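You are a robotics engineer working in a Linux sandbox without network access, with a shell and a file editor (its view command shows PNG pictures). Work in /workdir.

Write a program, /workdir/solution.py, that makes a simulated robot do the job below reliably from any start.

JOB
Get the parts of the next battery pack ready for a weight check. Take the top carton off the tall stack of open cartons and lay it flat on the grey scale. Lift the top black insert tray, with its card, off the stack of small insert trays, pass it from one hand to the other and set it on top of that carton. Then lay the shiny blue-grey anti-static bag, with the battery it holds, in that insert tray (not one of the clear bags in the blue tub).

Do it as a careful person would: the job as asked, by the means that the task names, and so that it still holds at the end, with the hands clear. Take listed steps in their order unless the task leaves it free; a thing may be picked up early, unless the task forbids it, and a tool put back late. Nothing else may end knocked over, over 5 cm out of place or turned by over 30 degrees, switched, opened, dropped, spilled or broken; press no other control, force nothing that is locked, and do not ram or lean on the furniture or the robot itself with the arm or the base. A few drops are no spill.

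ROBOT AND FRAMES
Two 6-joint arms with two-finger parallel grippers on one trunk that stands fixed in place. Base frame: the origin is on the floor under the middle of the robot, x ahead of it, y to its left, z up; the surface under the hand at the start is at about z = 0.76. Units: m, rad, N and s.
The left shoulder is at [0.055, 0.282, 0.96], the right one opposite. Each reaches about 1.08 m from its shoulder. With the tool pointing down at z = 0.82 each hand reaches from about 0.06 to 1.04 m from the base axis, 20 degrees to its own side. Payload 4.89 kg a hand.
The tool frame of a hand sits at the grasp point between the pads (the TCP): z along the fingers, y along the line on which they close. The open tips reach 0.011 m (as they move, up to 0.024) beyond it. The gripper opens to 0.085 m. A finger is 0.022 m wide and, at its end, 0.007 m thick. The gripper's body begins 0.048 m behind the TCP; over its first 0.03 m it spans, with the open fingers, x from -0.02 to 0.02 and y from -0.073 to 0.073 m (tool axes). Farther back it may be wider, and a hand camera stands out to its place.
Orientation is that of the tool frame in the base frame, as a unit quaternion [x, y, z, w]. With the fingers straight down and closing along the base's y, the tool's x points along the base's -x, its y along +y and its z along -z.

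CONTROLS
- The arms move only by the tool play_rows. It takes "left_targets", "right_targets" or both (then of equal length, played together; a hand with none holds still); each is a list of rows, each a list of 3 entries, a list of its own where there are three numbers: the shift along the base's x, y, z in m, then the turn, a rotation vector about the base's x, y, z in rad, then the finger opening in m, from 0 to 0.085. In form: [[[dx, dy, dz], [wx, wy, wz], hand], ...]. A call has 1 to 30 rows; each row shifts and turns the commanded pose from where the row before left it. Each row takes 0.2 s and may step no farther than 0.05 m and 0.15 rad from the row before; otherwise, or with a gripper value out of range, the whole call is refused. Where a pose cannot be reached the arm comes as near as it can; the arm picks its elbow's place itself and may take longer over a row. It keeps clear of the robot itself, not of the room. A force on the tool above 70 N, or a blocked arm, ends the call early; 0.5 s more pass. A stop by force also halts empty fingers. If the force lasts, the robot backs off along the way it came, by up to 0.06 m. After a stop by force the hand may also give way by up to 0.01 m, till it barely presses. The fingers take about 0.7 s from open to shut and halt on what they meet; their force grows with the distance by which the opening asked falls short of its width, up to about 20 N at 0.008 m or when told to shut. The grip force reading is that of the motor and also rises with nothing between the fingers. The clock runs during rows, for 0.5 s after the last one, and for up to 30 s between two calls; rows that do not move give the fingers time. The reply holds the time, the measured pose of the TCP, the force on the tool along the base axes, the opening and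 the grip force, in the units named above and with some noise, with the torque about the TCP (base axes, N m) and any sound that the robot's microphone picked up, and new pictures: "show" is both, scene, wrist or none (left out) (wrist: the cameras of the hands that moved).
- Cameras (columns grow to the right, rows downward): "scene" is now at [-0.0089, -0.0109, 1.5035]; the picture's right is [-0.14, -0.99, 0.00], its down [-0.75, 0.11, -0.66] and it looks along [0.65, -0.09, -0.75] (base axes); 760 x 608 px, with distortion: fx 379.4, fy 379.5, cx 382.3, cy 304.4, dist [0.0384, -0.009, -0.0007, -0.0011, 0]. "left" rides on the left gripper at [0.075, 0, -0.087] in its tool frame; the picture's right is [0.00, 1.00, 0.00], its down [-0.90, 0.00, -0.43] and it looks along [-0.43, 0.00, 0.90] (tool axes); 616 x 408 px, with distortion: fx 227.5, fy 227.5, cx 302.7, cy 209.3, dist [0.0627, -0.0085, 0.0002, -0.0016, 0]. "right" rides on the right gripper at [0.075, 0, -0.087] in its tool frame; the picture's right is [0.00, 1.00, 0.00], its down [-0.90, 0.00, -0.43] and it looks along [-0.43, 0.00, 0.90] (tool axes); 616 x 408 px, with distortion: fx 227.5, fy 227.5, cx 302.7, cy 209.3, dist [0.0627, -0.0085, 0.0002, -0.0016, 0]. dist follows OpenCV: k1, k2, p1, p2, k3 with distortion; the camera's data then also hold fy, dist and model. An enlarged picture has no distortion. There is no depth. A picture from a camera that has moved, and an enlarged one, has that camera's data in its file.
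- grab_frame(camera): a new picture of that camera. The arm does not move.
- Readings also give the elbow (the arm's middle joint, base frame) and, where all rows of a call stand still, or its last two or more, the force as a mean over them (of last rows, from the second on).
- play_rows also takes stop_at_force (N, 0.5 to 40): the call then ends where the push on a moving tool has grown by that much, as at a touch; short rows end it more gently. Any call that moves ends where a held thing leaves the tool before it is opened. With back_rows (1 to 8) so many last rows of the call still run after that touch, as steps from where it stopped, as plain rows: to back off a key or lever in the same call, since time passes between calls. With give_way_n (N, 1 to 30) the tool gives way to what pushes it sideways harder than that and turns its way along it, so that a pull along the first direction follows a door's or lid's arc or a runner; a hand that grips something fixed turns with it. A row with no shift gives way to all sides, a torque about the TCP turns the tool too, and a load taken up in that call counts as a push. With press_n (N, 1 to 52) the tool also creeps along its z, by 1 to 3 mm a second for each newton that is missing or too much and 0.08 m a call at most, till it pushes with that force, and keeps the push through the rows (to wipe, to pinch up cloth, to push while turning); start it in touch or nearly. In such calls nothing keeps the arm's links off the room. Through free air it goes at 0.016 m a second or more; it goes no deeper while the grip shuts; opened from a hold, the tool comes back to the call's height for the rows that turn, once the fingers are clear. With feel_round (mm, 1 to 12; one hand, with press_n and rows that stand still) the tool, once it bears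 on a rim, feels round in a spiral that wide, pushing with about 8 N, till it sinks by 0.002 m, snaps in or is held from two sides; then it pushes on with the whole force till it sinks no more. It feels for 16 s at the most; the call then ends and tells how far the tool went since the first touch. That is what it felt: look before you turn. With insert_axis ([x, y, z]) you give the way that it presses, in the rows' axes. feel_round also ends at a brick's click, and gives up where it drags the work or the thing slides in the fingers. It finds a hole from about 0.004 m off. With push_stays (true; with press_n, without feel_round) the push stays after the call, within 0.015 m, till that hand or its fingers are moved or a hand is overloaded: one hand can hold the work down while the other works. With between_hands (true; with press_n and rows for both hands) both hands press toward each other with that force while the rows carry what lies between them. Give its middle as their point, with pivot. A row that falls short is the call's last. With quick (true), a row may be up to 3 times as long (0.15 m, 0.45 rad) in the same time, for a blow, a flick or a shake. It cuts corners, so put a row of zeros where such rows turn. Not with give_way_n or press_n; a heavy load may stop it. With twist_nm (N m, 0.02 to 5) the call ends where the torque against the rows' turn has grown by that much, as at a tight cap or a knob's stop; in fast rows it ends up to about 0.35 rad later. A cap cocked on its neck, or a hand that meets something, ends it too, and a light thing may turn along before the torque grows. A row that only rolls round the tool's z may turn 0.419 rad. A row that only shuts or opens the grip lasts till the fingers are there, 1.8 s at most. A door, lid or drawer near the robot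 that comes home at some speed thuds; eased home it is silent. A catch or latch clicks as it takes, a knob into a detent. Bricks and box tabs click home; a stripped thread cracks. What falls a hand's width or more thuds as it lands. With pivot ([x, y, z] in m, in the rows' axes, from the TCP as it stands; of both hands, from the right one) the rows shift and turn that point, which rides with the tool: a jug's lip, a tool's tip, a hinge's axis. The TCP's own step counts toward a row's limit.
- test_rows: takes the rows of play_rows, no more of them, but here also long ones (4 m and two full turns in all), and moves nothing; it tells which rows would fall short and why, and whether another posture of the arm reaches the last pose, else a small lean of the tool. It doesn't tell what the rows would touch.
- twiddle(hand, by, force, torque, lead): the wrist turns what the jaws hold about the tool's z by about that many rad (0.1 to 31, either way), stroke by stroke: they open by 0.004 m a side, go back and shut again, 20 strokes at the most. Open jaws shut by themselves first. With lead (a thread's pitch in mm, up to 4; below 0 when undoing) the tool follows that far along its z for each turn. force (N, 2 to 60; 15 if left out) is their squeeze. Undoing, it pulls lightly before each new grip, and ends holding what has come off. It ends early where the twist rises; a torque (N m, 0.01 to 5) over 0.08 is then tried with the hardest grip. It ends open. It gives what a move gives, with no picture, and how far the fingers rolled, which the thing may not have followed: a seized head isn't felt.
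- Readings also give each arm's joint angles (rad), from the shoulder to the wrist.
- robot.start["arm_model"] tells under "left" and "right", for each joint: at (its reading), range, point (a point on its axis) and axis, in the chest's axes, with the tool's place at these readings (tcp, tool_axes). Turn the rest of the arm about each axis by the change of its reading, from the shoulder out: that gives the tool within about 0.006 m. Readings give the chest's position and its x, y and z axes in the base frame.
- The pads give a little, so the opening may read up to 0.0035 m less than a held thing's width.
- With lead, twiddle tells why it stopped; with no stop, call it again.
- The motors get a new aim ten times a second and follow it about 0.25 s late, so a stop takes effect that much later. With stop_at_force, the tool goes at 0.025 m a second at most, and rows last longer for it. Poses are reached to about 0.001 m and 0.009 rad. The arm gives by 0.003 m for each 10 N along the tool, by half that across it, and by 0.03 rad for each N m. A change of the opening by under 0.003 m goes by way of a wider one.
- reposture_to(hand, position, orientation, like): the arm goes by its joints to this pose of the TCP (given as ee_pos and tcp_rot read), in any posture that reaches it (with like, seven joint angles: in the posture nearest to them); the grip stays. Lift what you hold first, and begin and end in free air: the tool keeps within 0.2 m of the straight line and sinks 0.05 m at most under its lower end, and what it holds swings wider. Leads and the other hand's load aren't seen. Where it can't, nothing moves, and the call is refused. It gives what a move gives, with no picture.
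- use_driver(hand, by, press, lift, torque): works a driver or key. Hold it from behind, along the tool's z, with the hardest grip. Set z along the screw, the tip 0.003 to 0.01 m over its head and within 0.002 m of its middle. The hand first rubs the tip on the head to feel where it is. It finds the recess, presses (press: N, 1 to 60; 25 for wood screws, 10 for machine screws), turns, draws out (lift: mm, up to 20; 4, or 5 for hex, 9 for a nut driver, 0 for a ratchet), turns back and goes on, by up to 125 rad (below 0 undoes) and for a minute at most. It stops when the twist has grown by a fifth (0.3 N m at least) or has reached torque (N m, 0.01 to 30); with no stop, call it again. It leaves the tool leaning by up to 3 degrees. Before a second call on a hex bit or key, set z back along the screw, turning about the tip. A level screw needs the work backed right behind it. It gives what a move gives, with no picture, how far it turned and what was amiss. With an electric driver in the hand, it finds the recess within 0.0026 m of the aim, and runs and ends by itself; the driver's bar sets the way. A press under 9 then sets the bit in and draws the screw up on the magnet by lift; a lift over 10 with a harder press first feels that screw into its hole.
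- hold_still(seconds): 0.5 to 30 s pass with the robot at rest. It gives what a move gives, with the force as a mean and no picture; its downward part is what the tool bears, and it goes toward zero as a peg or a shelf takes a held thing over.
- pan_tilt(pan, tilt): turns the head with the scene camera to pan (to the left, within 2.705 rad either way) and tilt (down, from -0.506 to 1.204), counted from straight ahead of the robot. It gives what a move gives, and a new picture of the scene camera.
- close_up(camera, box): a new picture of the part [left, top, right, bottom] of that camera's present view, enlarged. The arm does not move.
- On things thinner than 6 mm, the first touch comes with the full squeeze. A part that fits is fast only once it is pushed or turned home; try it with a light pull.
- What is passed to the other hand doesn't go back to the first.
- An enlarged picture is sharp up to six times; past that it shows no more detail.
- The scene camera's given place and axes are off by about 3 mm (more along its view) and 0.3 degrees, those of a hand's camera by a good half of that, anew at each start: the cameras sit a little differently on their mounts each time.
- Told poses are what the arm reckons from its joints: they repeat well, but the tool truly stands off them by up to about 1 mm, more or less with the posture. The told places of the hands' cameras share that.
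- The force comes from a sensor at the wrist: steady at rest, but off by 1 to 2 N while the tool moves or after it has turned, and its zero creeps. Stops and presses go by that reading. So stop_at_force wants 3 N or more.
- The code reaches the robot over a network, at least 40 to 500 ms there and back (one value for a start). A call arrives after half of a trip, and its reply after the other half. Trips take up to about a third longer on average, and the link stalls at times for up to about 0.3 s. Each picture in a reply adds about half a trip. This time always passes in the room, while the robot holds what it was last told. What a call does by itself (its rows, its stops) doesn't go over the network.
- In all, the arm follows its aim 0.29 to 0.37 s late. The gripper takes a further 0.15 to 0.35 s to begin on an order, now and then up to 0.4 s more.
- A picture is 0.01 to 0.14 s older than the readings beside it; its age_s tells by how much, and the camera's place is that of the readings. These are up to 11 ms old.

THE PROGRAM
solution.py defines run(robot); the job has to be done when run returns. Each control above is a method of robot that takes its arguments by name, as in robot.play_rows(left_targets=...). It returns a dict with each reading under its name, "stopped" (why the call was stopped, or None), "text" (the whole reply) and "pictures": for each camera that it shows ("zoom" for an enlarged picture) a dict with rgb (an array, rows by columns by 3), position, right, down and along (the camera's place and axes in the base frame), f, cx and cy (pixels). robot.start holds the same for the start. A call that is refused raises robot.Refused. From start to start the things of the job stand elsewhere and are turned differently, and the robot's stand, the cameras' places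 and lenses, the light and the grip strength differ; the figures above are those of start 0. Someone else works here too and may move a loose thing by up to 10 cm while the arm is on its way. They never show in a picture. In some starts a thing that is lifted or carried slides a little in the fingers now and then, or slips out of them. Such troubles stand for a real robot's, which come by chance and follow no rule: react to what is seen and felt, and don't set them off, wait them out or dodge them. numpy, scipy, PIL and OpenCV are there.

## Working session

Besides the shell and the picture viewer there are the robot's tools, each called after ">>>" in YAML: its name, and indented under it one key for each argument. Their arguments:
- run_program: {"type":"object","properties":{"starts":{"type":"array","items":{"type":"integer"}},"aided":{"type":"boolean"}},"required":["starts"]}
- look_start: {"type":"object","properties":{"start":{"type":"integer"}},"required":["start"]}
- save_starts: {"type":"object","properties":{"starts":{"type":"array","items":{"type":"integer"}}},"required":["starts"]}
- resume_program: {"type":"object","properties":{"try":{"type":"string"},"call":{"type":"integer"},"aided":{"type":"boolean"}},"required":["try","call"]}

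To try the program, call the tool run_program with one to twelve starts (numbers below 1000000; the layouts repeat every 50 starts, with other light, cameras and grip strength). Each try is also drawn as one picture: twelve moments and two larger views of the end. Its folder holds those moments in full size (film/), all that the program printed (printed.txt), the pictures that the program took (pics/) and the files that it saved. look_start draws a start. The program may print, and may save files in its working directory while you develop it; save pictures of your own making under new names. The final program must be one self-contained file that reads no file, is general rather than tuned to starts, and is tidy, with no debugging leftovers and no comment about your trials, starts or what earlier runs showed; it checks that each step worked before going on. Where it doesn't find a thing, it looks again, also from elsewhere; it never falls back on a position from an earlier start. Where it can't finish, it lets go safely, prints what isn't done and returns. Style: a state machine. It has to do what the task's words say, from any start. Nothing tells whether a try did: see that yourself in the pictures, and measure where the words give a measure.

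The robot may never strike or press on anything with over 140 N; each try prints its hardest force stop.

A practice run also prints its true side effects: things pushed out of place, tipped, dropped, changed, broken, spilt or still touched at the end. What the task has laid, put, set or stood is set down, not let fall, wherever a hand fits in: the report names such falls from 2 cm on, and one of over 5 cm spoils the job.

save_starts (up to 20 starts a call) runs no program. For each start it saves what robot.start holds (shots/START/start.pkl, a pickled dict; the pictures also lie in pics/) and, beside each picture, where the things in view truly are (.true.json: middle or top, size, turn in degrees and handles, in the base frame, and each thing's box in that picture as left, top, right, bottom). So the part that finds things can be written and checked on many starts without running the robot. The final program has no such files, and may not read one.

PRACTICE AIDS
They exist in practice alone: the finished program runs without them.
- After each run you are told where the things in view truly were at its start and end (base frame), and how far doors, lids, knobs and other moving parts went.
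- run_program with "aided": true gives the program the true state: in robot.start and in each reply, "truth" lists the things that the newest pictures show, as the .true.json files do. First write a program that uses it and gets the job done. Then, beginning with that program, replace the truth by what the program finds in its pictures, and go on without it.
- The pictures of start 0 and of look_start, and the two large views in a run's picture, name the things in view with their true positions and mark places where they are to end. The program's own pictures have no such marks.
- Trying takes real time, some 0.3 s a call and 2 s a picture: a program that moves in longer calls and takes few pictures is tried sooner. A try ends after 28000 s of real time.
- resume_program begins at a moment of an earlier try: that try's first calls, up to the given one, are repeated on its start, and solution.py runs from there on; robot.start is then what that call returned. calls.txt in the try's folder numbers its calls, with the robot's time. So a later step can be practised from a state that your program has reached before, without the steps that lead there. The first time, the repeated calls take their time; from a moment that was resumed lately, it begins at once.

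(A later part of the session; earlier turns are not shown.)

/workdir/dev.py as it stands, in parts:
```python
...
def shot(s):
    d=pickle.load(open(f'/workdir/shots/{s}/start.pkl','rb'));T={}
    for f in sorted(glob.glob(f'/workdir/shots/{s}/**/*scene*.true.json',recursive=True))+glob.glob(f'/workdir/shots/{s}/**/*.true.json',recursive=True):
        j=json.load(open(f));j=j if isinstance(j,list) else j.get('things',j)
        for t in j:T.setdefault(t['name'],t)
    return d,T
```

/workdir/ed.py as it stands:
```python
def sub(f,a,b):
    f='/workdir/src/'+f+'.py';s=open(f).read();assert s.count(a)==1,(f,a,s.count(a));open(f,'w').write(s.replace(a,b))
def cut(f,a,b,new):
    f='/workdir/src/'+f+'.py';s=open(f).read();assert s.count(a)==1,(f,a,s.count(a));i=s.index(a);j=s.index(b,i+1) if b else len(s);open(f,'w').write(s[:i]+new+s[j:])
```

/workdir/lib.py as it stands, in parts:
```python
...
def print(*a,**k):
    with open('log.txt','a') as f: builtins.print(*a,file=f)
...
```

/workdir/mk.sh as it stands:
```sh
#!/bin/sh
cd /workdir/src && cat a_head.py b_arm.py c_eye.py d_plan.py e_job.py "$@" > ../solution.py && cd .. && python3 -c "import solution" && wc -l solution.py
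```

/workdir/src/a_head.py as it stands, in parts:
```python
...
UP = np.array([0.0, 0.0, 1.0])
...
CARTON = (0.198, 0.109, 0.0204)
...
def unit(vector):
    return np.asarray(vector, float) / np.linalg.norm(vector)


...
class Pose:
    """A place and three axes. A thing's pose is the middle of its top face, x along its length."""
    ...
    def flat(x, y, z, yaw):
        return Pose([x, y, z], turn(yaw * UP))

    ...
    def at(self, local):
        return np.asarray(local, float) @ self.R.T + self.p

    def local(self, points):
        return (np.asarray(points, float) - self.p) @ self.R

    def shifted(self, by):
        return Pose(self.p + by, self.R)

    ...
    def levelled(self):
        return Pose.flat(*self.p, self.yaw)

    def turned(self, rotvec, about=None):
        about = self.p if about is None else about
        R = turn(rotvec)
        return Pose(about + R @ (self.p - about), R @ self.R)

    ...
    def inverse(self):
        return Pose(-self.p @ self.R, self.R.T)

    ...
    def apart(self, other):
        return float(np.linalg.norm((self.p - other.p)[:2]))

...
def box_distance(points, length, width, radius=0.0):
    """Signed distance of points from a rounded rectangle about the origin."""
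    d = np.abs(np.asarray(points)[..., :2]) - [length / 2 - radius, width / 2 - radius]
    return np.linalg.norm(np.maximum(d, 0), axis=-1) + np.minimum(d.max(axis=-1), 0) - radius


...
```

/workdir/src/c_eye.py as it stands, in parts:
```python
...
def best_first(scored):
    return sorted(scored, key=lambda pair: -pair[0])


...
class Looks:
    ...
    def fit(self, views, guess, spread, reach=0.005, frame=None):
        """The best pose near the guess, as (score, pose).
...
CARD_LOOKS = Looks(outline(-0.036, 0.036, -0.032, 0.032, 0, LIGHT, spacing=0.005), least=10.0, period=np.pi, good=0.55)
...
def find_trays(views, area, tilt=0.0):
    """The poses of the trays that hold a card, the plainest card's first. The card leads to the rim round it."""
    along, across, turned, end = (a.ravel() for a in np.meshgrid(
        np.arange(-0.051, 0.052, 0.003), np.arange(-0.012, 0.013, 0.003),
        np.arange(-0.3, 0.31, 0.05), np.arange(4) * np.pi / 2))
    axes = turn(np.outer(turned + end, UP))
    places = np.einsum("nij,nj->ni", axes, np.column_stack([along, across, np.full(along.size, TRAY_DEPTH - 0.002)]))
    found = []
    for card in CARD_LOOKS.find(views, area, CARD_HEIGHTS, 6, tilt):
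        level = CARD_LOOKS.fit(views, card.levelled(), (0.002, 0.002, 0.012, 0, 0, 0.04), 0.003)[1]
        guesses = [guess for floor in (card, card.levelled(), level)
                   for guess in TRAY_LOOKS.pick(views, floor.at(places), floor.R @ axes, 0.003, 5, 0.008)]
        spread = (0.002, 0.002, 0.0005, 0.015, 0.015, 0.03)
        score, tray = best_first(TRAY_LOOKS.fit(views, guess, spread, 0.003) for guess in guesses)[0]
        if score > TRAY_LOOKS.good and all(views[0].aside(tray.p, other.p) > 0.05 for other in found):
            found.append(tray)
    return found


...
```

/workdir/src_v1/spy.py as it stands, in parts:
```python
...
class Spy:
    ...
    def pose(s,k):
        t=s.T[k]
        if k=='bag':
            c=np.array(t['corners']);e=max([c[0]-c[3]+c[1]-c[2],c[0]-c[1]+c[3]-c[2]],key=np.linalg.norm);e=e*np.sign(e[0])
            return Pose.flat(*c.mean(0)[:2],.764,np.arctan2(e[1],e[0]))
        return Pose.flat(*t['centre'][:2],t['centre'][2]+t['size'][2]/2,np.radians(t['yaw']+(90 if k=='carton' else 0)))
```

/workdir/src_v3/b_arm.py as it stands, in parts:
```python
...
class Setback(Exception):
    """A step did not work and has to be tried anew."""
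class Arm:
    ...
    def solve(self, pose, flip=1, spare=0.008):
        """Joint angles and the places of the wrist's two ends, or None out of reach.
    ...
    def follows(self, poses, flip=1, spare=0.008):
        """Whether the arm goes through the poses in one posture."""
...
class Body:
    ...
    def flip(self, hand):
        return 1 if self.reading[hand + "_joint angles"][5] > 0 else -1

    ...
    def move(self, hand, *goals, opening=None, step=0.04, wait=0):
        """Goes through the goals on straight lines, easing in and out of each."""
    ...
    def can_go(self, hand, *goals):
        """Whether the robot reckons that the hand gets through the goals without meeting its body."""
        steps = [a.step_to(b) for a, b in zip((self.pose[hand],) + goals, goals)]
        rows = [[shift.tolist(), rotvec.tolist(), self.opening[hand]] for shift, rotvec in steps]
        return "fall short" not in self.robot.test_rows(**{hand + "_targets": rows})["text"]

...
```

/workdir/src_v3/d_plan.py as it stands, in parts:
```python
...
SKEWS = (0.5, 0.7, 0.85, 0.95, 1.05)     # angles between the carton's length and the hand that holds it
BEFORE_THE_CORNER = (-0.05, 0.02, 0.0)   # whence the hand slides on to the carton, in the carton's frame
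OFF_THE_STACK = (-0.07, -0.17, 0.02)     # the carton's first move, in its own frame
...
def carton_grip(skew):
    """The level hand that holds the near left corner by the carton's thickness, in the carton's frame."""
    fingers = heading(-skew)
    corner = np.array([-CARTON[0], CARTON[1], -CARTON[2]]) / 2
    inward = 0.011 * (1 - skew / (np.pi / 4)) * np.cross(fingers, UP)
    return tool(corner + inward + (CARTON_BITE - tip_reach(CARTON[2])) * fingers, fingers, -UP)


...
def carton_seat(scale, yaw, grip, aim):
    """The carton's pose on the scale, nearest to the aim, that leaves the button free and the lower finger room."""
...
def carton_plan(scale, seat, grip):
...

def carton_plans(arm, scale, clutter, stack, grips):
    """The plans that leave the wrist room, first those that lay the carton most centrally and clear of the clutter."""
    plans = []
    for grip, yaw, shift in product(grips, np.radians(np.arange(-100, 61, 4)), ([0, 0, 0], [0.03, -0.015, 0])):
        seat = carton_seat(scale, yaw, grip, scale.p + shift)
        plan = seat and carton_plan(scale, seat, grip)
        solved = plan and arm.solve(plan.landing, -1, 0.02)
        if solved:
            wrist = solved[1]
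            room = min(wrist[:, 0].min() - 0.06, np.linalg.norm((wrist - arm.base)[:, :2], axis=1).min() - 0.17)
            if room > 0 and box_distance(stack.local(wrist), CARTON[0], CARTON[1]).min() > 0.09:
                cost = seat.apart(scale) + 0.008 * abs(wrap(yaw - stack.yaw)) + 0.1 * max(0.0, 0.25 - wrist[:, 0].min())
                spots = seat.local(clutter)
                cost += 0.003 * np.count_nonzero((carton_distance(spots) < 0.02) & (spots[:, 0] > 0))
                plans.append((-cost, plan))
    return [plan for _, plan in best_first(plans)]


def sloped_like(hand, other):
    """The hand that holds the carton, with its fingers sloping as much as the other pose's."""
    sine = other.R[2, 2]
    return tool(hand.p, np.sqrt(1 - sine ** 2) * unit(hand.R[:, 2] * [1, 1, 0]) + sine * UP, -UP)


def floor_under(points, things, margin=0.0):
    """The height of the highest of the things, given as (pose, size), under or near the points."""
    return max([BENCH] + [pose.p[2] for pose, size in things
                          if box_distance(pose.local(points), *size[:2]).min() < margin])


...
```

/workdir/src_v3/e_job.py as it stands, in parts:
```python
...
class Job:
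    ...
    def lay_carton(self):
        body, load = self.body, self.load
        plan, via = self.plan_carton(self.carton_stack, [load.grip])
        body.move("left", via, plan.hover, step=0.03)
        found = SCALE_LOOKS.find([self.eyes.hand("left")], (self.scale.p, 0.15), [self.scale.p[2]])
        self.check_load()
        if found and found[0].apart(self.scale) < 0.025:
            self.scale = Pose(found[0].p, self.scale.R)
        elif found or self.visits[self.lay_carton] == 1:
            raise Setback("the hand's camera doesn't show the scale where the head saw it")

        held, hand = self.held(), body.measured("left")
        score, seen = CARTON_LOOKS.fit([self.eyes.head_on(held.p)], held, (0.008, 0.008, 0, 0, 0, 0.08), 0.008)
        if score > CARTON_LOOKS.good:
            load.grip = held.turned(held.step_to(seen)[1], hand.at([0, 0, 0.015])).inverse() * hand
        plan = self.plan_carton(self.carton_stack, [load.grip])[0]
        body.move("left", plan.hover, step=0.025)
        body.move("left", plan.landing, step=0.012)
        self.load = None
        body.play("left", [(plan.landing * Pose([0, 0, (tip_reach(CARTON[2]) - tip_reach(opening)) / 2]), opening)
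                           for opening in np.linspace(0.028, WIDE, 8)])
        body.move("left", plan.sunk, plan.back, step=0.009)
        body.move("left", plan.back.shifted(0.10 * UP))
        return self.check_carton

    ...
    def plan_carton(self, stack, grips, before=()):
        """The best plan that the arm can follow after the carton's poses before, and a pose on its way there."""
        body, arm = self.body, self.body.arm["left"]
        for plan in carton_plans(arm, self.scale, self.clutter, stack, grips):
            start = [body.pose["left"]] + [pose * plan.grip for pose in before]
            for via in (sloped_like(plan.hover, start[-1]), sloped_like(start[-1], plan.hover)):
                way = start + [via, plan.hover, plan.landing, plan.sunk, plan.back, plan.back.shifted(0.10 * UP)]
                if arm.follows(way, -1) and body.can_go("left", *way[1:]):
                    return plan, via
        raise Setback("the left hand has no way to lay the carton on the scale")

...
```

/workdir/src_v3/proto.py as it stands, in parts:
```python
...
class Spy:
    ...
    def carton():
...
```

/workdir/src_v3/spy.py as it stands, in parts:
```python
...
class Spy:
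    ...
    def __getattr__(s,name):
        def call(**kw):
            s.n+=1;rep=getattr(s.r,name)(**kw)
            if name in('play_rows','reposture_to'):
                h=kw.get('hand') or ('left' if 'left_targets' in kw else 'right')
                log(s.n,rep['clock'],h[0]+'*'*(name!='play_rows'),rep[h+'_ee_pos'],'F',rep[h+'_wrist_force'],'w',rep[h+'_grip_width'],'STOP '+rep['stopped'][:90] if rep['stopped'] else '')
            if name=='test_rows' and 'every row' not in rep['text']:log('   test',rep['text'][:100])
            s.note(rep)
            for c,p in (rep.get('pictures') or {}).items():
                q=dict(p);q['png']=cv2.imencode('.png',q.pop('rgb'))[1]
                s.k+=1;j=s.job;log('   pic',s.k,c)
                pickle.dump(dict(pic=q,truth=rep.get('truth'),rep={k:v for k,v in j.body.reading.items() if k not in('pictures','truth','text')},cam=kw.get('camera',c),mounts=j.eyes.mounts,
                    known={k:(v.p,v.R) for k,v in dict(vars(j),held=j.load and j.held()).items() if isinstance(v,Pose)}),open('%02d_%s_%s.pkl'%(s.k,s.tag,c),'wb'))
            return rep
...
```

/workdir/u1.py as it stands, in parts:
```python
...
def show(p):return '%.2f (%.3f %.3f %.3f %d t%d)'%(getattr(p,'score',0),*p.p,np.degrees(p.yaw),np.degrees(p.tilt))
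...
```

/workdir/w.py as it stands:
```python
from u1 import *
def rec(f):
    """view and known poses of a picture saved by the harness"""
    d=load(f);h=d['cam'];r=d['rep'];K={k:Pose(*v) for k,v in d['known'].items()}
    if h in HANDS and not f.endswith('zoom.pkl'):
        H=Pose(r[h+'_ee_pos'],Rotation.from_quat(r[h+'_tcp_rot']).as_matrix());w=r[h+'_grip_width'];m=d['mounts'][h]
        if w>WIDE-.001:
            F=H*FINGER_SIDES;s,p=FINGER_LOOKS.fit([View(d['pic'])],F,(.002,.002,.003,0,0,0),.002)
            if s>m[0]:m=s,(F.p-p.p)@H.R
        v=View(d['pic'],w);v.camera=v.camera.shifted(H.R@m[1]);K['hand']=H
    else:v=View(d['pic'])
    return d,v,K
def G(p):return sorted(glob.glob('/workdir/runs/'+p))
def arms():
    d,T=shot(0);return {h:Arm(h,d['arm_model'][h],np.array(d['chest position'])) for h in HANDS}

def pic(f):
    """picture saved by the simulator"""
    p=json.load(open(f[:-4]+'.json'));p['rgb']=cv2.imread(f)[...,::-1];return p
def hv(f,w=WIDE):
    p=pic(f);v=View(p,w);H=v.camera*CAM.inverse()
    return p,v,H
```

View /workdir/v/m.png

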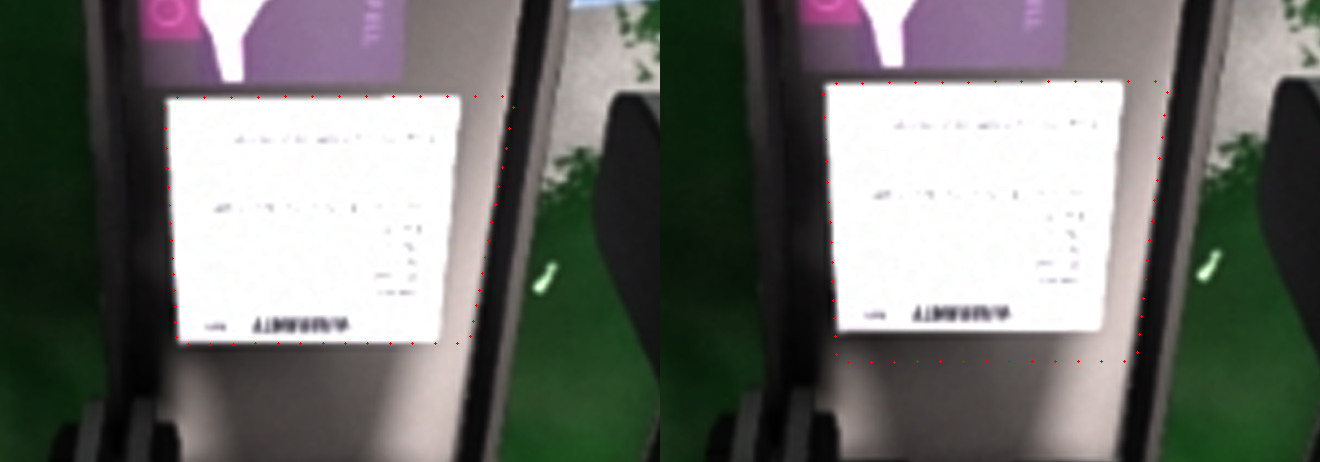

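```bash
cd /workdir && cat > /tmp/e.py <<'E'
import sys;sys.path.insert(0,'/workdir')
from ed import *
sub('c_eye','''        level = CARD_LOOKS.fit(views, card.levelled(), (0.002, 0.002, 0.012, 0, 0, 0.04), 0.003)[1]
''','''        levels = [card.levelled().shifted(farther * unit(card.p - views[0].camera.p)) for farther in (0, 0.02, 0.04)]
        level = best_first(CARD_LOOKS.fit(views, way, (0.003, 0.003, 0.008, 0, 0, 0.04), 0.003) for way in levels)[0][1]
''')
E
python3 /tmp/e.py; cat > u14.py <<'E'
from w import *
for f in G('048_start35/pics/094_left.png')+G('048_start35/pics/117_left.png'):
    p,v,H=hv(f);area=(np.array([H.p[0],H.p[1]-.09,.8]),.09)
    print([show(t) for t in find_trays([v],area,.15)])
arm=arms()['left'];print(arm.base,arm.offset,arm.upper,arm.fore,arm.wrist,arm.tool,arm.limits.round(2))
scale=Pose.flat(.316,.04,.778,np.radians(162));stack=Pose.flat(.76,.252,.964,0)
for skew in (.5,.85,1.05):
  grip=carton_grip(skew)
  for yaw in range(-180,61,12):
    seat=carton_seat(scale,np.radians(yaw),grip,scale.p)
    plan=seat and carton_plan(scale,seat,grip)
    if not plan:print(skew,yaw,'no seat');continue
    s=arm.solve(plan.landing,-1,.02)
    c=plan.landing.at([0,0,-arm.tool])
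    if not s:print(skew,yaw,'no ik',c,'other flip',arm.solve(plan.landing,1,.02) is not None);continue
    w=s[1];print(skew,yaw,'off %.3f'%seat.apart(scale),s[0].round(2),w.round(2).tolist(),'r %.2f'%np.linalg.norm((w-arm.base)[:,:2],axis=1).min(),'stack %.2f'%box_distance(stack.local(w),*CARTON[:2]).min())
E
python3 u14.py
```

```text
['0.53 (0.596 -0.052 0.801 -94 t0)']
['0.53 (0.596 -0.049 0.799 -93 t1)']
[0.06 0.42 0.96] -0.13408217999999997 0.42496116901622105 0.39199255092860497 0.09995567999999999 0.24212198000000004 [[-2.97  2.97]
 [-1.66  1.95]
 [ 0.    0.  ]
 [ 0.03  2.86]
 [-1.15  4.76]
 [-2.97  2.97]
 [-3.05  3.05]]
0.5 -180 no ik [ 0.616 -0.12   0.903] other flip True
0.5 -168 off 0.000 [ 0.5   1.48  0.    0.6   3.92 -1.37  1.63] [[0.64, -0.05, 0.9], [0.73, 0.05, 0.81]] r 0.75 stack 0.15
0.5 -156 off 0.000 [ 0.41  1.38  0.    0.82  4.05 -1.25  1.66] [[0.65, 0.02, 0.91], [0.73, 0.13, 0.81]] r 0.72 stack 0.07
0.5 -144 off 0.004 [ 0.31  1.29  0.    1.02  4.17 -1.14  1.69] [[0.66, 0.08, 0.91], [0.72, 0.2, 0.81]] r 0.68 stack -0.01
0.5 -132 off 0.017 [ 0.22  1.22  0.    1.17  4.27 -1.03  1.73] [[0.65, 0.15, 0.91], [0.71, 0.27, 0.82]] r 0.65 stack -0.03
0.5 -120 off 0.019 [ 0.1   1.13  0.    1.4   4.43 -0.95  1.76] [[0.62, 0.23, 0.91], [0.67, 0.36, 0.82]] r 0.59 stack 0.04
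0.5 -108 off 0.023 [ 0.02  1.08  0.    1.57  4.57 -0.83  1.82] [[0.58, 0.28, 0.91], [0.62, 0.41, 0.81]] r 0.54 stack 0.08
0.5 -96 no ik [0.542 0.318 0.906] other flip True
0.5 -84 no seat
0.5 -72 no seat
0.5 -60 no seat
0.5 -48 no ik [0.187 0.354 0.908] other flip False
0.5 -36 no ik [0.137 0.327 0.909] other flip False
0.5 -24 no ik [0.093 0.294 0.909] other flip False
0.5 -12 no ik [0.054 0.251 0.905] other flip True
0.5 0 off 0.000 [ 1.13  0.23  0.    2.62  0.96 -2.18 -1.39] [[0.02, 0.2, 0.9], [0.15, 0.23, 1.0]] r 0.21 stack 0.51
0.5 12 off 0.000 [ 1.34  0.39  0.    2.36  0.69 -2.57 -1.15] [[-0.01, 0.13, 0.9], [0.13, 0.12, 0.99]] r 0.29 stack 0.54
0.5 24 off 0.000 [ 1.42  0.58  0.    2.07  0.21 -2.8  -0.73] [[-0.02, 0.06, 0.91], [0.12, 0.01, 0.97]] r 0.37 stack 0.57
0.5 36 off 0.004 [ 1.45  0.84  0.    1.78 -0.56 -2.88  0.04] [[-0.02, -0.0, 0.91], [0.12, -0.09, 0.91]] r 0.43 stack 0.61
0.5 48 no ik [-0.016 -0.093  0.913] other flip True
0.5 60 off 0.022 [ 1.4   1.13  0.    1.35  4.68 -2.69  0.99] [[0.03, -0.16, 0.91], [0.17, -0.2, 0.83]] r 0.58 stack 0.63
0.85 -180 no ik [ 0.564 -0.186  0.901] other flip True
0.85 -168 no ik [ 0.606 -0.129  0.901] other flip True
0.85 -156 off 0.000 [ 0.52  1.49  0.    0.59  3.91 -1.48  1.59] [[0.63, -0.07, 0.9], [0.72, 0.04, 0.8]] r 0.75 stack 0.16
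0.85 -144 off 0.002 [ 0.43  1.39  0.    0.8   4.03 -1.37  1.62] [[0.65, 0.0, 0.9], [0.73, 0.12, 0.81]] r 0.72 stack 0.08
0.85 -132 off 0.014 [ 0.33  1.32  0.    0.96  4.12 -1.27  1.65] [[0.66, 0.07, 0.91], [0.73, 0.19, 0.81]] r 0.70 stack 0.00
0.85 -120 off 0.021 [ 0.23  1.24  0.    1.15  4.24 -1.16  1.69] [[0.66, 0.15, 0.91], [0.71, 0.27, 0.81]] r 0.66 stack -0.04
0.85 -108 off 0.024 [ 0.13  1.17  0.    1.34  4.38 -1.05  1.72] [[0.63, 0.21, 0.91], [0.68, 0.34, 0.81]] r 0.61 stack 0.03
0.85 -96 off 0.036 [ 0.05  1.12  0.    1.49  4.5  -0.93  1.77] [[0.6, 0.26, 0.9], [0.64, 0.39, 0.81]] r 0.57 stack 0.06
0.85 -84 no seat
0.85 -72 no seat
0.85 -60 no seat
0.85 -48 off 0.049 [-0.37  1.04  0.    2.48 -0.69 -0.55  2.02] [[0.27, 0.36, 0.9], [0.27, 0.5, 0.81]] r 0.22 stack 0.39
0.85 -36 off 0.035 [-0.48  1.11  0.    2.61 -0.37 -0.46  2.13] [[0.22, 0.35, 0.9], [0.21, 0.5, 0.82]] r 0.17 stack 0.45
0.85 -24 no ik [0.167 0.334 0.906] other flip False
0.85 -12 no ik [0.117 0.305 0.903] other flip False
0.85 0 no ik [0.068 0.266 0.901] other flip False
0.85 12 off 0.000 [ 1.05  0.22  0.    2.66  1.02 -1.97 -1.46] [[0.03, 0.21, 0.9], [0.16, 0.25, 1.0]] r 0.19 stack 0.50
0.85 24 off 0.000 [ 1.3   0.35  0.    2.43  0.82 -2.4  -1.28] [[-0.0, 0.15, 0.9], [0.14, 0.14, 0.99]] r 0.28 stack 0.53
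0.85 36 off 0.002 [ 1.41  0.5   0.    2.16  0.48 -2.68 -1.  ] [[-0.02, 0.08, 0.9], [0.12, 0.04, 0.98]] r 0.35 stack 0.56
0.85 48 off 0.024 [ 1.47  0.76  0.    1.78 -0.21 -2.86 -0.41] [[-0.03, -0.01, 0.91], [0.11, -0.09, 0.95]] r 0.44 stack 0.62
0.85 60 off 0.022 [ 1.43  0.97  0.    1.52 -0.86 -2.88  0.22] [[-0.0, -0.08, 0.91], [0.14, -0.16, 0.89]] r 0.51 stack 0.63
1.05 -180 no ik [ 0.525 -0.214  0.898] other flip True
1.05 -168 no ik [ 0.573 -0.165  0.897] other flip True
1.05 -156 off 0.000 [ 0.59  1.54  0.    0.5   3.86 -1.61  1.56] [[0.61, -0.11, 0.9], [0.71, -0.01, 0.8]] r 0.76 stack 0.21
1.05 -144 off 0.002 [ 0.49  1.45  0.    0.7   3.97 -1.5   1.59] [[0.64, -0.04, 0.9], [0.72, 0.06, 0.8]] r 0.74 stack 0.13
1.05 -132 off 0.012 [ 0.4   1.37  0.    0.85  4.06 -1.39  1.62] [[0.66, 0.02, 0.9], [0.73, 0.14, 0.81]] r 0.72 stack 0.06
1.05 -120 off 0.023 [ 0.3   1.31  0.    1.    4.15 -1.28  1.65] [[0.66, 0.09, 0.9], [0.73, 0.21, 0.81]] r 0.69 stack -0.01
1.05 -108 off 0.024 [ 0.2   1.22  0.    1.22  4.29 -1.18  1.68] [[0.65, 0.16, 0.9], [0.7, 0.29, 0.81]] r 0.64 stack -0.02
1.05 -96 off 0.036 [ 0.12  1.17  0.    1.36  4.4  -1.06  1.72] [[0.63, 0.22, 0.9], [0.67, 0.35, 0.8]] r 0.60 stack 0.04
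1.05 -84 no seat
1.05 -72 no seat
1.05 -60 no seat
1.05 -48 off 0.049 [-0.25  1.01  0.    2.34 -0.9  -0.62  1.96] [[0.32, 0.35, 0.89], [0.33, 0.49, 0.8]] r 0.27 stack 0.34
1.05 -36 off 0.035 [-0.34  1.04  0.    2.48 -0.65 -0.51  2.06] [[0.27, 0.35, 0.9], [0.27, 0.49, 0.81]] r 0.22 stack 0.40
1.05 -24 off 0.020 [-0.44  1.09  0.    2.61 -0.33 -0.42  2.21] [[0.21, 0.34, 0.9], [0.21, 0.49, 0.82]] r 0.17 stack 0.45
1.05 -12 no ik [0.161 0.324 0.899] other flip False
1.05 0 no ik [0.107 0.294 0.898] other flip False
1.05 12 no ik [0.059 0.245 0.897] other flip True
1.05 24 off 0.000 [ 1.13  0.27  0.    2.59  1.   -2.05 -1.43] [[0.02, 0.19, 0.9], [0.16, 0.22, 0.99]] r 0.22 stack 0.51
1.05 36 off 0.002 [ 1.33  0.4   0.    2.35  0.77 -2.44 -1.25] [[-0.0, 0.12, 0.9], [0.14, 0.12, 0.99]] r 0.31 stack 0.53
1.05 48 off 0.026 [ 1.45  0.58  0.    2.02  0.34 -2.72 -0.93] [[-0.03, 0.03, 0.9], [0.11, -0.01, 0.98]] r 0.40 stack 0.59
1.05 60 off 0.022 [ 1.43  0.77  0.    1.73 -0.14 -2.84 -0.52] [[-0.01, -0.04, 0.9], [0.14, -0.1, 0.95]] r 0.46 stack 0.61
```

```bash
cd /workdir && cat > u14.py <<'E'
from w import *
L=[]
for s in range(30):
    try:d,T=shot(s)
    except Exception as e:continue
    c=T['battery carton'] if 'battery carton' in T else T['carton'];sc=T['check scale'] if 'check scale' in T else T['scale']
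    g=lambda t:np.array(t['centre']) if isinstance(t,dict) else t.p
    sh=g(c)[:2]-[.76,.302];L.append((s,*sh.round(2),*(g(sc)[:2]-sh).round(2)))
print([tuple(map(float,l)) for l in sorted(L,key=lambda l:l[4])])
arm=arms()['left']
scale=Pose.flat(.316,.04,.778,np.radians(162));carton=stack=Pose.flat(.76,.252,.964,0)
before, away = carton.R @ BEFORE_THE_CORNER, carton.R @ OFF_THE_STACK
grips = [grip for grip in map(carton_grip, SKEWS) if arm.solve((carton * grip).turned(-0.12 * UP), -1)];print(len(grips))
for plan in carton_plans(arm,scale,np.zeros((0,3)),stack,grips):
    start=[(carton * carton_grip(SKEWS[0])).shifted(carton.R @ BEFORE_THE_CORNER + 0.07 * UP)]+[p*plan.grip for p in (carton.shifted(before),carton,carton.shifted(away))]
    print('plan',round(np.degrees((plan.landing*plan.grip.inverse()).yaw)),plan.grip.R[:,2].round(2))
    via=sloped_like(plan.hover,start[-1])
    for p in start+[via,plan.hover,plan.landing,plan.sunk,plan.back,plan.back.shifted(.1*UP)]:
        s=arm.solve(p,-1);print('    ',p.p,s and s[0].round(2))
    break
E
python3 u14.py
```

```text
[(18.0, 0.0, -0.05, 0.36, -0.38), (20.0, 0.05, 0.0, 0.59, -0.35), (26.0, 0.05, -0.05, 0.38, -0.33), (5.0, 0.0, -0.05, 0.52, -0.31), (12.0, 0.0, 0.0, 0.33, -0.31), (7.0, 0.0, -0.05, 0.46, -0.3), (21.0, 0.0, -0.1, 0.38, -0.3), (2.0, 0.0, -0.1, 0.44, -0.29), (29.0, 0.0, -0.05, 0.54, -0.28), (16.0, 0.0, -0.05, 0.49, -0.27), (0.0, 0.0, 0.0, 0.39, -0.26), (23.0, 0.0, 0.0, 0.58, -0.25), (13.0, 0.0, 0.0, 0.58, -0.24), (6.0, 0.0, -0.1, 0.46, -0.21), (14.0, 0.05, -0.05, 0.52, -0.19), (28.0, 0.0, -0.05, 0.51, -0.19), (4.0, 0.0, -0.05, 0.43, -0.18), (24.0, 0.0, 0.0, 0.42, -0.14), (17.0, 0.0, -0.05, 0.37, -0.13), (27.0, 0.0, 0.0, 0.48, -0.13), (3.0, 0.0, -0.05, 0.42, -0.12), (25.0, 0.0, -0.1, 0.46, -0.12), (19.0, 0.0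, -0.05, 0.45, -0.09), (1.0, 0.0, 0.0, 0.39, -0.06), (15.0, 0.0, -0.05, 0.4, -0.04), (11.0, 0.0, -0.05, 0.4, -0.02), (22.0, 0.05, 0.0, 0.35, -0.02), (9.0, 0.0, -0.1, 0.44, -0.01), (8.0, 0.0, 0.0, 0.39, 0.04), (10.0, 0.05, -0.05, 0.32, 0.07)]
5
plan -27 [ 0.5  -0.87  0.  ]
     [0.607 0.324 1.024] [-0.47  0.03  0.    2.27  0.73 -0.6  -1.57]
     [0.613 0.33  0.954] [-0.58  0.88  0.    2.    4.45 -0.05  1.57]
     [0.663 0.31  0.954] [-0.48  0.49  0.    1.88  0.8  -0.04 -1.57]
     [0.593 0.14  0.974] [-0.16  0.32  0.    2.09  0.83 -0.36 -1.57]
     [0.239 0.113 0.898] [-0.46  1.32  0.    2.64 -0.75 -0.43  1.57]
     [0.239 0.113 0.898] [-0.4   0.81  0.    2.64 -0.63 -0.45  2.15]
     [0.239 0.113 0.838] [-0.4   1.07  0.    2.56 -0.45 -0.45  2.15]
     [0.239 0.098 0.811] [-0.16  0.67  0.    2.51 -0.2  -0.51  2.87]
     [0.238 0.133 0.811] [-0.4   0.83  0.    2.57 -0.33 -0.6   2.45]
     [0.238 0.133 0.911] [-0.4   0.37  0.    2.62 -0.74 -0.6   2.45]
```

```bash
cd /workdir && cat > u15.py <<'E'
from w import *
from multiprocessing import Pool
arm=arms()['left']
def tries(scale,sh,verbose=False):
    carton=stack=Pose.flat(.76+sh[0],.302+sh[1],.964,0)
    before, away = carton.R @ BEFORE_THE_CORNER, carton.R @ OFF_THE_STACK
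    grips = [grip for grip in map(carton_grip, SKEWS) if arm.solve((carton * grip).turned(-0.12 * UP), -1)]
    for plan in carton_plans(arm,scale,np.zeros((0,3)),stack,grips):
        start=[(carton * carton_grip(SKEWS[0])).shifted(carton.R @ BEFORE_THE_CORNER + 0.07 * UP)]+[p*plan.grip for p in (carton.shifted(before),carton,carton.shifted(away))]
        seat=plan.landing*plan.grip.inverse()
        for via in (sloped_like(plan.hover, start[-1]), sloped_like(start[-1], plan.hover)):
            way=start+[via,plan.hover,plan.landing,plan.sunk,plan.back,plan.back.shifted(.1*UP)]
            if arm.follows(way,-1):return plan
        if verbose:
            k=next(k for k in range(2,len(way)+1) if not arm.follows(way[:k],-1))
            print(round(np.degrees(seat.yaw)),'skew %.2f'%-np.arctan2(plan.grip.R[1,2],plan.grip.R[0,2]),'off %.3f'%seat.apart(scale),'fails to','look before hold away via hover landing sunk back up'.split()[k-1],[ (arm.solve(p,-1) or [np.zeros(7)])[0][4:].round(2).tolist() for p in way[k-2:k]])
def job(a):
    sh,x,y=a
    return sum(tries(Pose.flat(x+sh[0],y+sh[1],.778,np.radians(t)),sh) is None for t in range(0,360,30))
if __name__=='__main__':
    tries(Pose.flat(.316,.04,.778,np.radians(162)),(0,-.05),True)
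    xs=(.31,.35,.39,.45,.52);ys=(.11,.07,.03,-.01,-.05,-.1)
    for sh in ((0,0),(0,-.05),(0,-.1),(.05,0)):
        with Pool(2) as P:R=P.map(job,[(sh,x,y) for y in ys for x in xs])
        print(sh,xs);print(np.column_stack([ys,np.reshape(R,(len(ys),-1))]))
E
time OMP_NUM_THREADS=1 OPENBLAS_NUM_THREADS=1 timeout 570 python3 u15.py
```

```text
-27 skew 1.05 off 0.030 fails to before [[0.73, -0.6, -1.57], [4.45, -0.05, 1.57]]
-27 skew 1.05 off 0.030 fails to before [[0.73, -0.6, -1.57], [4.45, -0.05, 1.57]]
-31 skew 1.05 off 0.034 fails to before [[0.73, -0.6, -1.57], [4.45, -0.05, 1.57]]
-31 skew 1.05 off 0.034 fails to before [[0.73, -0.6, -1.57], [4.45, -0.05, 1.57]]
-31 skew 0.95 off 0.033 fails to hover [[0.17, -0.56, -2.0], [-0.6, -0.46, 2.14]]
-31 skew 0.95 off 0.033 fails to hover [[0.17, -0.56, -2.0], [-0.6, -0.46, 2.14]]
-35 skew 1.05 off 0.040 fails to before [[0.73, -0.6, -1.57], [4.45, -0.05, 1.57]]
-35 skew 0.95 off 0.040 fails to hover [[0.17, -0.56, -2.0], [-0.69, -0.48, 2.1]]
-35 skew 0.95 off 0.040 fails to hover [[0.17, -0.56, -2.0], [-0.69, -0.48, 2.1]]
-35 skew 1.05 off 0.041 fails to before [[0.73, -0.6, -1.57], [4.45, -0.05, 1.57]]
-39 skew 1.05 off 0.044 fails to before [[0.73, -0.6, -1.57], [4.45, -0.05, 1.57]]
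-39 skew 1.05 off 0.044 fails to before [[0.73, -0.6, -1.57], [4.45, -0.05, 1.57]]
-39 skew 0.95 off 0.044 fails to hover [[0.17, -0.56, -2.0], [-0.78, -0.52, 2.05]]
-99 skew 0.50 off 0.029 fails to hover [[0.41, -1.2, -1.67], [4.59, -0.75, 1.86]]
-39 skew 0.95 off 0.045 fails to hover [[0.17, -0.56, -2.0], [-0.78, -0.51, 2.07]]
-39 skew 0.85 off 0.043 fails to hover [[0.26, -0.69, -1.9], [-0.66, -0.49, 2.09]]
-39 skew 0.85 off 0.045 fails to hover [[0.26, -0.69, -1.9], [-0.66, -0.48, 2.11]]
-99 skew 0.50 off 0.035 fails to hover [[0.41, -1.2, -1.67], [4.59, -0.73, 1.87]]
-43 skew 0.95 off 0.049 fails to hover [[0.17, -0.56, -2.0], [-0.86, -0.54, 2.03]]
-43 skew 0.95 off 0.049 fails to hover [[0.17, -0.56, -2.0], [-0.86, -0.54, 2.03]]
-43 skew 1.05 off 0.050 fails to before [[0.73, -0.6, -1.57], [4.45, -0.05, 1.57]]
-43 skew 1.05 off 0.050 fails to before [[0.73, -0.6, -1.57], [4.45, -0.05, 1.57]]
-43 skew 0.85 off 0.049 fails to hover [[0.26, -0.69, -1.9], [-0.75, -0.51, 2.06]]
-43 skew 0.85 off 0.049 fails to hover [[0.26, -0.69, -1.9], [-0.75, -0.51, 2.06]]
-91 skew 0.70 off 0.037 fails to hover [[0.35, -0.89, -1.79], [4.55, -0.81, 1.83]]
-47 skew 1.05 off 0.054 fails to before [[0.73, -0.6, -1.57], [4.45, -0.05, 1.57]]
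-47 skew 1.05 off 0.054 fails to before [[0.73, -0.6, -1.57], [4.45, -0.05, 1.57]]
-47 skew 0.85 off 0.053 fails to hover [[0.26, -0.69, -1.9], [-0.84, -0.55, 2.02]]
-47 skew 0.85 off 0.053 fails to hover [[0.26, -0.69, -1.9], [-0.84, -0.55, 2.02]]
-47 skew 0.95 off 0.054 fails to hover [[0.17, -0.56, -2.0], [-0.94, -0.58, 1.98]]
-47 skew 0.95 off 0.054 fails to hover [[0.17, -0.56, -2.0], [-0.94, -0.58, 1.98]]
-91 skew 0.70 off 0.042 fails to hover [[0.35, -0.89, -1.79], [4.56, -0.78, 1.84]]
-87 skew 0.70 off 0.041 fails to hover [[0.35, -0.89, -1.79], [4.6, -0.77, 1.85]]
-47 skew 0.70 off 0.053 fails to hover [[0.35, -0.89, -1.79], [-0.67, -0.51, 2.07]]
-47 skew 0.70 off 0.053 fails to hover [[0.35, -0.89, -1.79], [-0.67, -0.51, 2.07]]
-87 skew 0.70 off 0.046 fails to hover [[0.35, -0.89, -1.79], [4.61, -0.74, 1.86]]
(0, 0) (0.31, 0.35, 0.39, 0.45, 0.52)
[[ 0.11 12.    7.    1.    0.    0.  ]
 [ 0.07 12.    6.    0.    0.    0.  ]
 [ 0.03 12.    1.    0.    0.    0.  ]
 [-0.01  0.    0.    0.    0.    0.  ]
 [-0.05  0.    0.    0.    0.    0.  ]
 [-0.1   0.    0.    0.    0.    0.  ]]
(0, -0.05) (0.31, 0.35, 0.39, 0.45, 0.52)
[[ 0.11 12.    4.    0.    0.    0.  ]
 [ 0.07 11.    0.    0.    0.    0.  ]
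 [ 0.03  0.    0.    0.    0.    0.  ]
 [-0.01  0.    0.    0.    0.    0.  ]
 [-0.05  0.    0.    0.    0.    0.  ]
 [-0.1   0.    0.    0.    0.    0.  ]]
(0, -0.1) (0.31, 0.35, 0.39, 0.45, 0.52)
[[ 0.11  7.    0.    0.    0.    0.  ]
 [ 0.07  0.    0.    0.    0.    0.  ]
 [ 0.03  0.    0.    0.    0.    0.  ]
 [-0.01  0.    0.    0.    0.    0.  ]
 [-0.05  0.    0.    0.    0.    0.  ]
 [-0.1   0.    0.    0.    0.    0.  ]]
(0.05, 0) (0.31, 0.35, 0.39, 0.45, 0.52)
[[ 0.11  5.    0.    0.    0.    0.  ]
 [ 0.07  3.    0.    0.    0.    0.  ]
 [ 0.03  0.    0.    0.    0.    0.  ]
 [-0.01  0.    0.    0.    0.    0.  ]
 [-0.05  0.    0.    0.    0.    0.  ]
 [-0.1   0.    0.    0.    0.    0.  ]]
real	5m45.113s
user	10m57.606s
sys	0m0.135s
```

```bash
cd /workdir && cat > /tmp/e.py <<'E'
import sys;sys.path.insert(0,'/workdir')
from ed import *
sub('d_plan','def carton_plans(arm, scale, clutter, stack, grips):','def carton_plans(arm, flip, scale, clutter, stack, grips):')
sub('d_plan','arm.solve(plan.landing, -1, 0.02)','arm.solve(plan.landing, flip, 0.02)')
sub('d_plan','np.arange(-100, 61, 4)','np.arange(-120, 61, 4)')
sub('d_plan','''def floor_under(''','''def carton_ways(arm, start, plan, first_flip, last_flip):
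    """The ways by which the arm can go on from the start's poses to the plan's end. The flip changes only while level."""
    for via in (sloped_like(plan.hover, start[-1]), sloped_like(start[-1], plan.hover)):
        way = [via, plan.hover, plan.landing, plan.sunk, plan.back, plan.back.shifted(0.10 * UP)]
        if first_flip == last_flip:
            gets_there = arm.follows(start + [via], first_flip)
        else:
            gets_there = abs(start[-1].R[2, 2]) + abs(via.R[2, 2]) < 0.01 and arm.follows(start, first_flip)
        if gets_there and arm.follows(way, last_flip):
            yield way


def floor_under(''')
sub('d_plan','''    """The ways by which the arm can go on from the start's poses to the plan's end. The flip changes only while level."""''','''    """The arm's ways on from the start's poses to the plan's end. Only a level hand can change the wrist's flip."""''')
cut('e_job','''        for plan in carton_plans(arm, self.scale''','''        raise Setback("the left hand has no way to lay''','''        flip = body.flip("left")
        for last_flip in (flip, -flip):
            for plan in carton_plans(arm, last_flip, self.scale, self.clutter, stack, grips):
                start = [body.pose["left"]] + [pose * plan.grip for pose in before]
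                for way in carton_ways(arm, start, plan, flip, last_flip):
                    if body.can_go("left", *start[1:], *way):
                        return plan, way[0]
''')
sub('e_job','''        body, load = self.body, self.load
        plan, via =''','''        body, load, start = self.body, self.load, self.body.pose["left"]
        plan, via =''')
sub('e_job','''        elif found or self.visits[self.lay_carton] == 1:
''','''        elif found or self.visits[self.lay_carton] == 1:
            body.move("left", via, start, step=0.03)
''')
sub('spy',"""'w',rep[h+'_grip_width'],'STOP""","""'w',rep[h+'_grip_width'],rep[h+'_joint angles'] if 'carton' in s.tag else '','STOP""")
E
python3 /tmp/e.py; ./mk.sh spy.py
```

```text
1551 solution.py
```

>>> run_program:
  starts: [31]

```text
start 31: the program ran to its end; ended at 209 s after 114 calls; force stops 0; side effects: none; picture: runs/049_start31/film.png
truly, at the start (base frame, m): battery carton middle [0.76, 0.252, 0.954], turned -90.0 degrees; check scale middle [0.316, 0.04, 0.769], turned 162.0 degrees; insert tray middle [0.877, -0.157, 0.807], turned -94.0 degrees; front filled anti-static bag middle [0.716, -0.019, 0.764]; insert top [0.877, -0.155, 0.803], turned -94.0 degrees; battery carton middle [0.79, 0.275, 0.934], turned -88.0 degrees; battery carton middle [0.785, 0.259, 0.913], turned -90.0 degrees; battery carton middle [0.788, 0.27, 0.893], turned -97.0 degrees; battery carton middle [0.792, 0.274, 0.872], turned -101.0 degrees; battery carton middle [0.787, 0.28, 0.852], turned -105.0 degrees; adhesive strip middle [0.741, -0.192, 0.762], its own corners [[0.714, -0.176, 0.762], [0.712, -0.206, 0.762], [0.768, -0.208, 0.762], [0.769, -0.178, 0.762]], 100% lying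 open; tuck tongue middle [0.884, 0.252, 0.95], turned to 75.4 degrees (shut -20.0, open 90.0); insert tray middle [0.753, -0.165, 0.767], turned -98.0 degrees; warranty card middle [0.756, -0.158, 0.763], its own corners [[0.783, -0.118, 0.763], [0.72, -0.126, 0.763], [0.73, -0.198, 0.763], [0.793, -0.189, 0.763]], 100% lying open; battery carton middle [0.814, 0.287, 0.831], turned -106.0 degrees
truly, at the end (base frame, m): battery carton middle [0.34, 0.035, 0.788], turned 169.0 degrees; check scale middle [0.316, 0.04, 0.769], turned 162.0 degrees; insert tray middle [0.343, 0.036, 0.805], turned -102.0 degrees; front filled anti-static bag middle [0.338, 0.034, 0.807]; insert top [0.343, 0.038, 0.801], turned -102.0 degrees
truly, parts that move: tuck tongue turns from -20 (shut) to 90 (open) degrees: 75.4 at the start, 75.4 to 75.4 on the way, 75.4 at the end; dust flap turns from 0 (shut) to 150 (open) degrees: 89.3 at the start, 89.3 to 89.3 on the way, 89.3 at the end; carton lid turns from 0 (shut) to 175 (open) degrees: 81.9 at the start, 81.9 to 81.9 on the way, 81.9 at the end; dust flap turns from 0 (shut) to 150 (open) degrees: 77 at the start, 77 to 77 on the way, 77 at the end; carton lid turns from 0 (shut) to 175 (open) degrees: 80.4 at the start, 80.4 to 80.4 on the way, 80.4 at the end; carton lid turns from 0 (shut) to 175 (open) degrees: 81.9 at the start, 81.9 to 82.1 on the way, 82.1 at the end; dust flap turns from 0 (shut) to 150 (open) degrees: 89.3 at the start, 89.3 to 89.3 on the way, 89.3 at the end; check scale tare button slides from 0 (shut) to 2 (open) mm: -0 at the start, -0 to -0 on the way, -0 at the end
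The job is done.
```

```bash
cd /workdir && awk '/== take_carton/{f=1} /== take_tray/{f=0} f' runs/049_start31/log.txt | cut -c1-170
```

```text
== take_carton call 6
7 15.7 l* [0.5965, 0.3013, 1.12] F [1.3, 0.5, -0.8] w 0.0853 [-0.045, -0.051, 0.0, 1.778, -0.34, -1.536, -1.587] 
   ASTRAY left [ 0.0966 -0.1188 -0.35  ] [-1.3371 -0.1917  0.5689]
9 18.6 l [0.5971, 0.3022, 1.0608] F [1.1, 0.7, -1.0] w 0.0853 [-0.044, -0.012, 0.0, 1.894, -0.194, -1.541, -1.593] 
   pic 5 left
      fit FINGER 0.65 [-0.1 -1.7 -0. ]
      find CARTON 0.61 (0.7596 0.2524 0.9658 y-0.1 t0.0)
12 22.3 l [0.6071, 0.3258, 1.0254] F [1.3, 0.1, -1.0] w 0.0853 [-0.476, 0.031, 0.0, 2.258, 0.714, -0.593, -1.576] 
   pic 6 left
      fit FINGER 0.65 [-0.  -1.7  0.4]
      fit CARTON 0.43 (0.7584 0.2527 0.9658 y-0.5 t0.0)
      fit CARTON 0.53 (0.7596 0.2523 0.9656 y-0.1 t0.0)
      fit CARTON 0.53 (0.7597 0.2523 0.9656 y-0.2 t0.0)
16 26.6 l [0.6073, 0.3252, 0.9566] F [1.2, 0.4, -0.3] w 0.0452 [-0.475, 0.192, 0.0, 2.332, 0.948, -0.595, -1.574] 
17 28.7 l [0.6571, 0.3055, 0.9561] F [0.5, 0.1, -1.0] w 0.0452 [-0.36, 0.29, 0.0, 2.194, 0.909, -0.709, -1.574] 
18 30.5 l [0.6571, 0.3056, 0.956] F [0.7, -0.2, -0.8] w 0.0204 [-0.36, 0.29, 0.0, 2.194, 0.909, -0.71, -1.574] 
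19 31.8 l [0.6571, 0.3055, 0.956] F [0.8, -0.3, -0.9] w 0.0204 [-0.36, 0.29, 0.0, 2.194, 0.909, -0.71, -1.574] 
20 33.4 l [0.657, 0.3055, 0.9764] F [1.7, -0.3, -2.0] w 0.0204 [-0.36, 0.244, 0.0, 2.178, 0.846, -0.709, -1.574] 
21 35.9 l [0.5859, 0.1352, 0.9756] F [1.8, 0.1, -1.6] w 0.0204 [0.106, 0.187, 0.0, 2.258, 0.871, -1.176, -1.571] 
== lay_carton call 21
23 40.5 l [0.4138, 0.1234, 0.9037] F [1.2, -1.9, -0.5] w 0.0204 [-0.04, 0.454, 0.0, 1.925, 1.196, 0.754, -1.281] 
   pic 7 left
      find SCALE 0.41 (0.3158 0.0433 0.7780 y162.1 t0.0)
   pic 8 scene
   pic 9 zoom
      fit CARTON 0.63 (0.3440 0.0377 0.8844 y-97.2 t15.1)
29 44.2 l [0.4103, 0.1225, 0.9038] F [1.0, -1.6, 0.0] w 0.0204 [-0.028, 0.461, 0.0, 1.913, 1.182, 0.773, -1.293] 
30 46.5 l [0.4102, 0.1225, 0.8436] F [1.2, -1.1, 1.7] w 0.0204 [-0.03, 0.583, 0.0, 1.934, 1.311, 0.771, -1.304] 
31 50.1 l [0.4064, 0.1179, 0.8419] F [1.4, -1.5, -0.2] w 0.0848 [-0.019, 0.576, 0.0, 1.946, 1.332, 0.763, -1.293] 
32 53.6 l [0.4231, 0.1376, 0.8101] F [0.2, -1.8, 0.2] w 0.0848 [-0.026, 0.531, 0.0, 2.011, 1.646, 0.862, -1.089] 
33 55.2 l [0.4231, 0.1376, 0.9096] F [1.0, -1.6, -0.8] w 0.0848 [-0.026, 0.339, 0.0, 1.951, 1.396, 0.862, -1.087] 
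== check_carton call 33
   pic 10 left
      fit FINGER 0.60 [ 0.2 -1.1  1.3]
      find CARTON 0.64 (0.3380 0.0352 0.7984 y-101.5 t0.0)
      fit CARTON 0.64 (0.3383 0.0359 0.7990 y-101.5 t0.4)
== find_tray call 35
36 61.4 l [0.4996, 0.4198, 1.4691] F [-0.2, 0.7, 0.0] w 0.0848  
   pic 11 scene
      find CARD 0.84 (0.5477 -0.5082 0.7895 y5.0 t0.0) 0.81 (0.8698 -0.1407 0.8247 y86.8 t0.0) 0.80 (0.7215 -0.1430 0.8058 y96.6 t0.0)
38 67.5 r [0.8854, -0.1355, 0.9464] F [4.1, -1.5, 2.5] w 0.0853  
   pic 12 right
      fit FINGER 0.67 [-0.5 -4.7  1.1]
      find TRAYS 0.64 (0.8773 -0.1562 0.8129 y-94.3 t0.4) 0.74 (0.7545 -0.1637 0.7712 y-97.7 t1.0)
```

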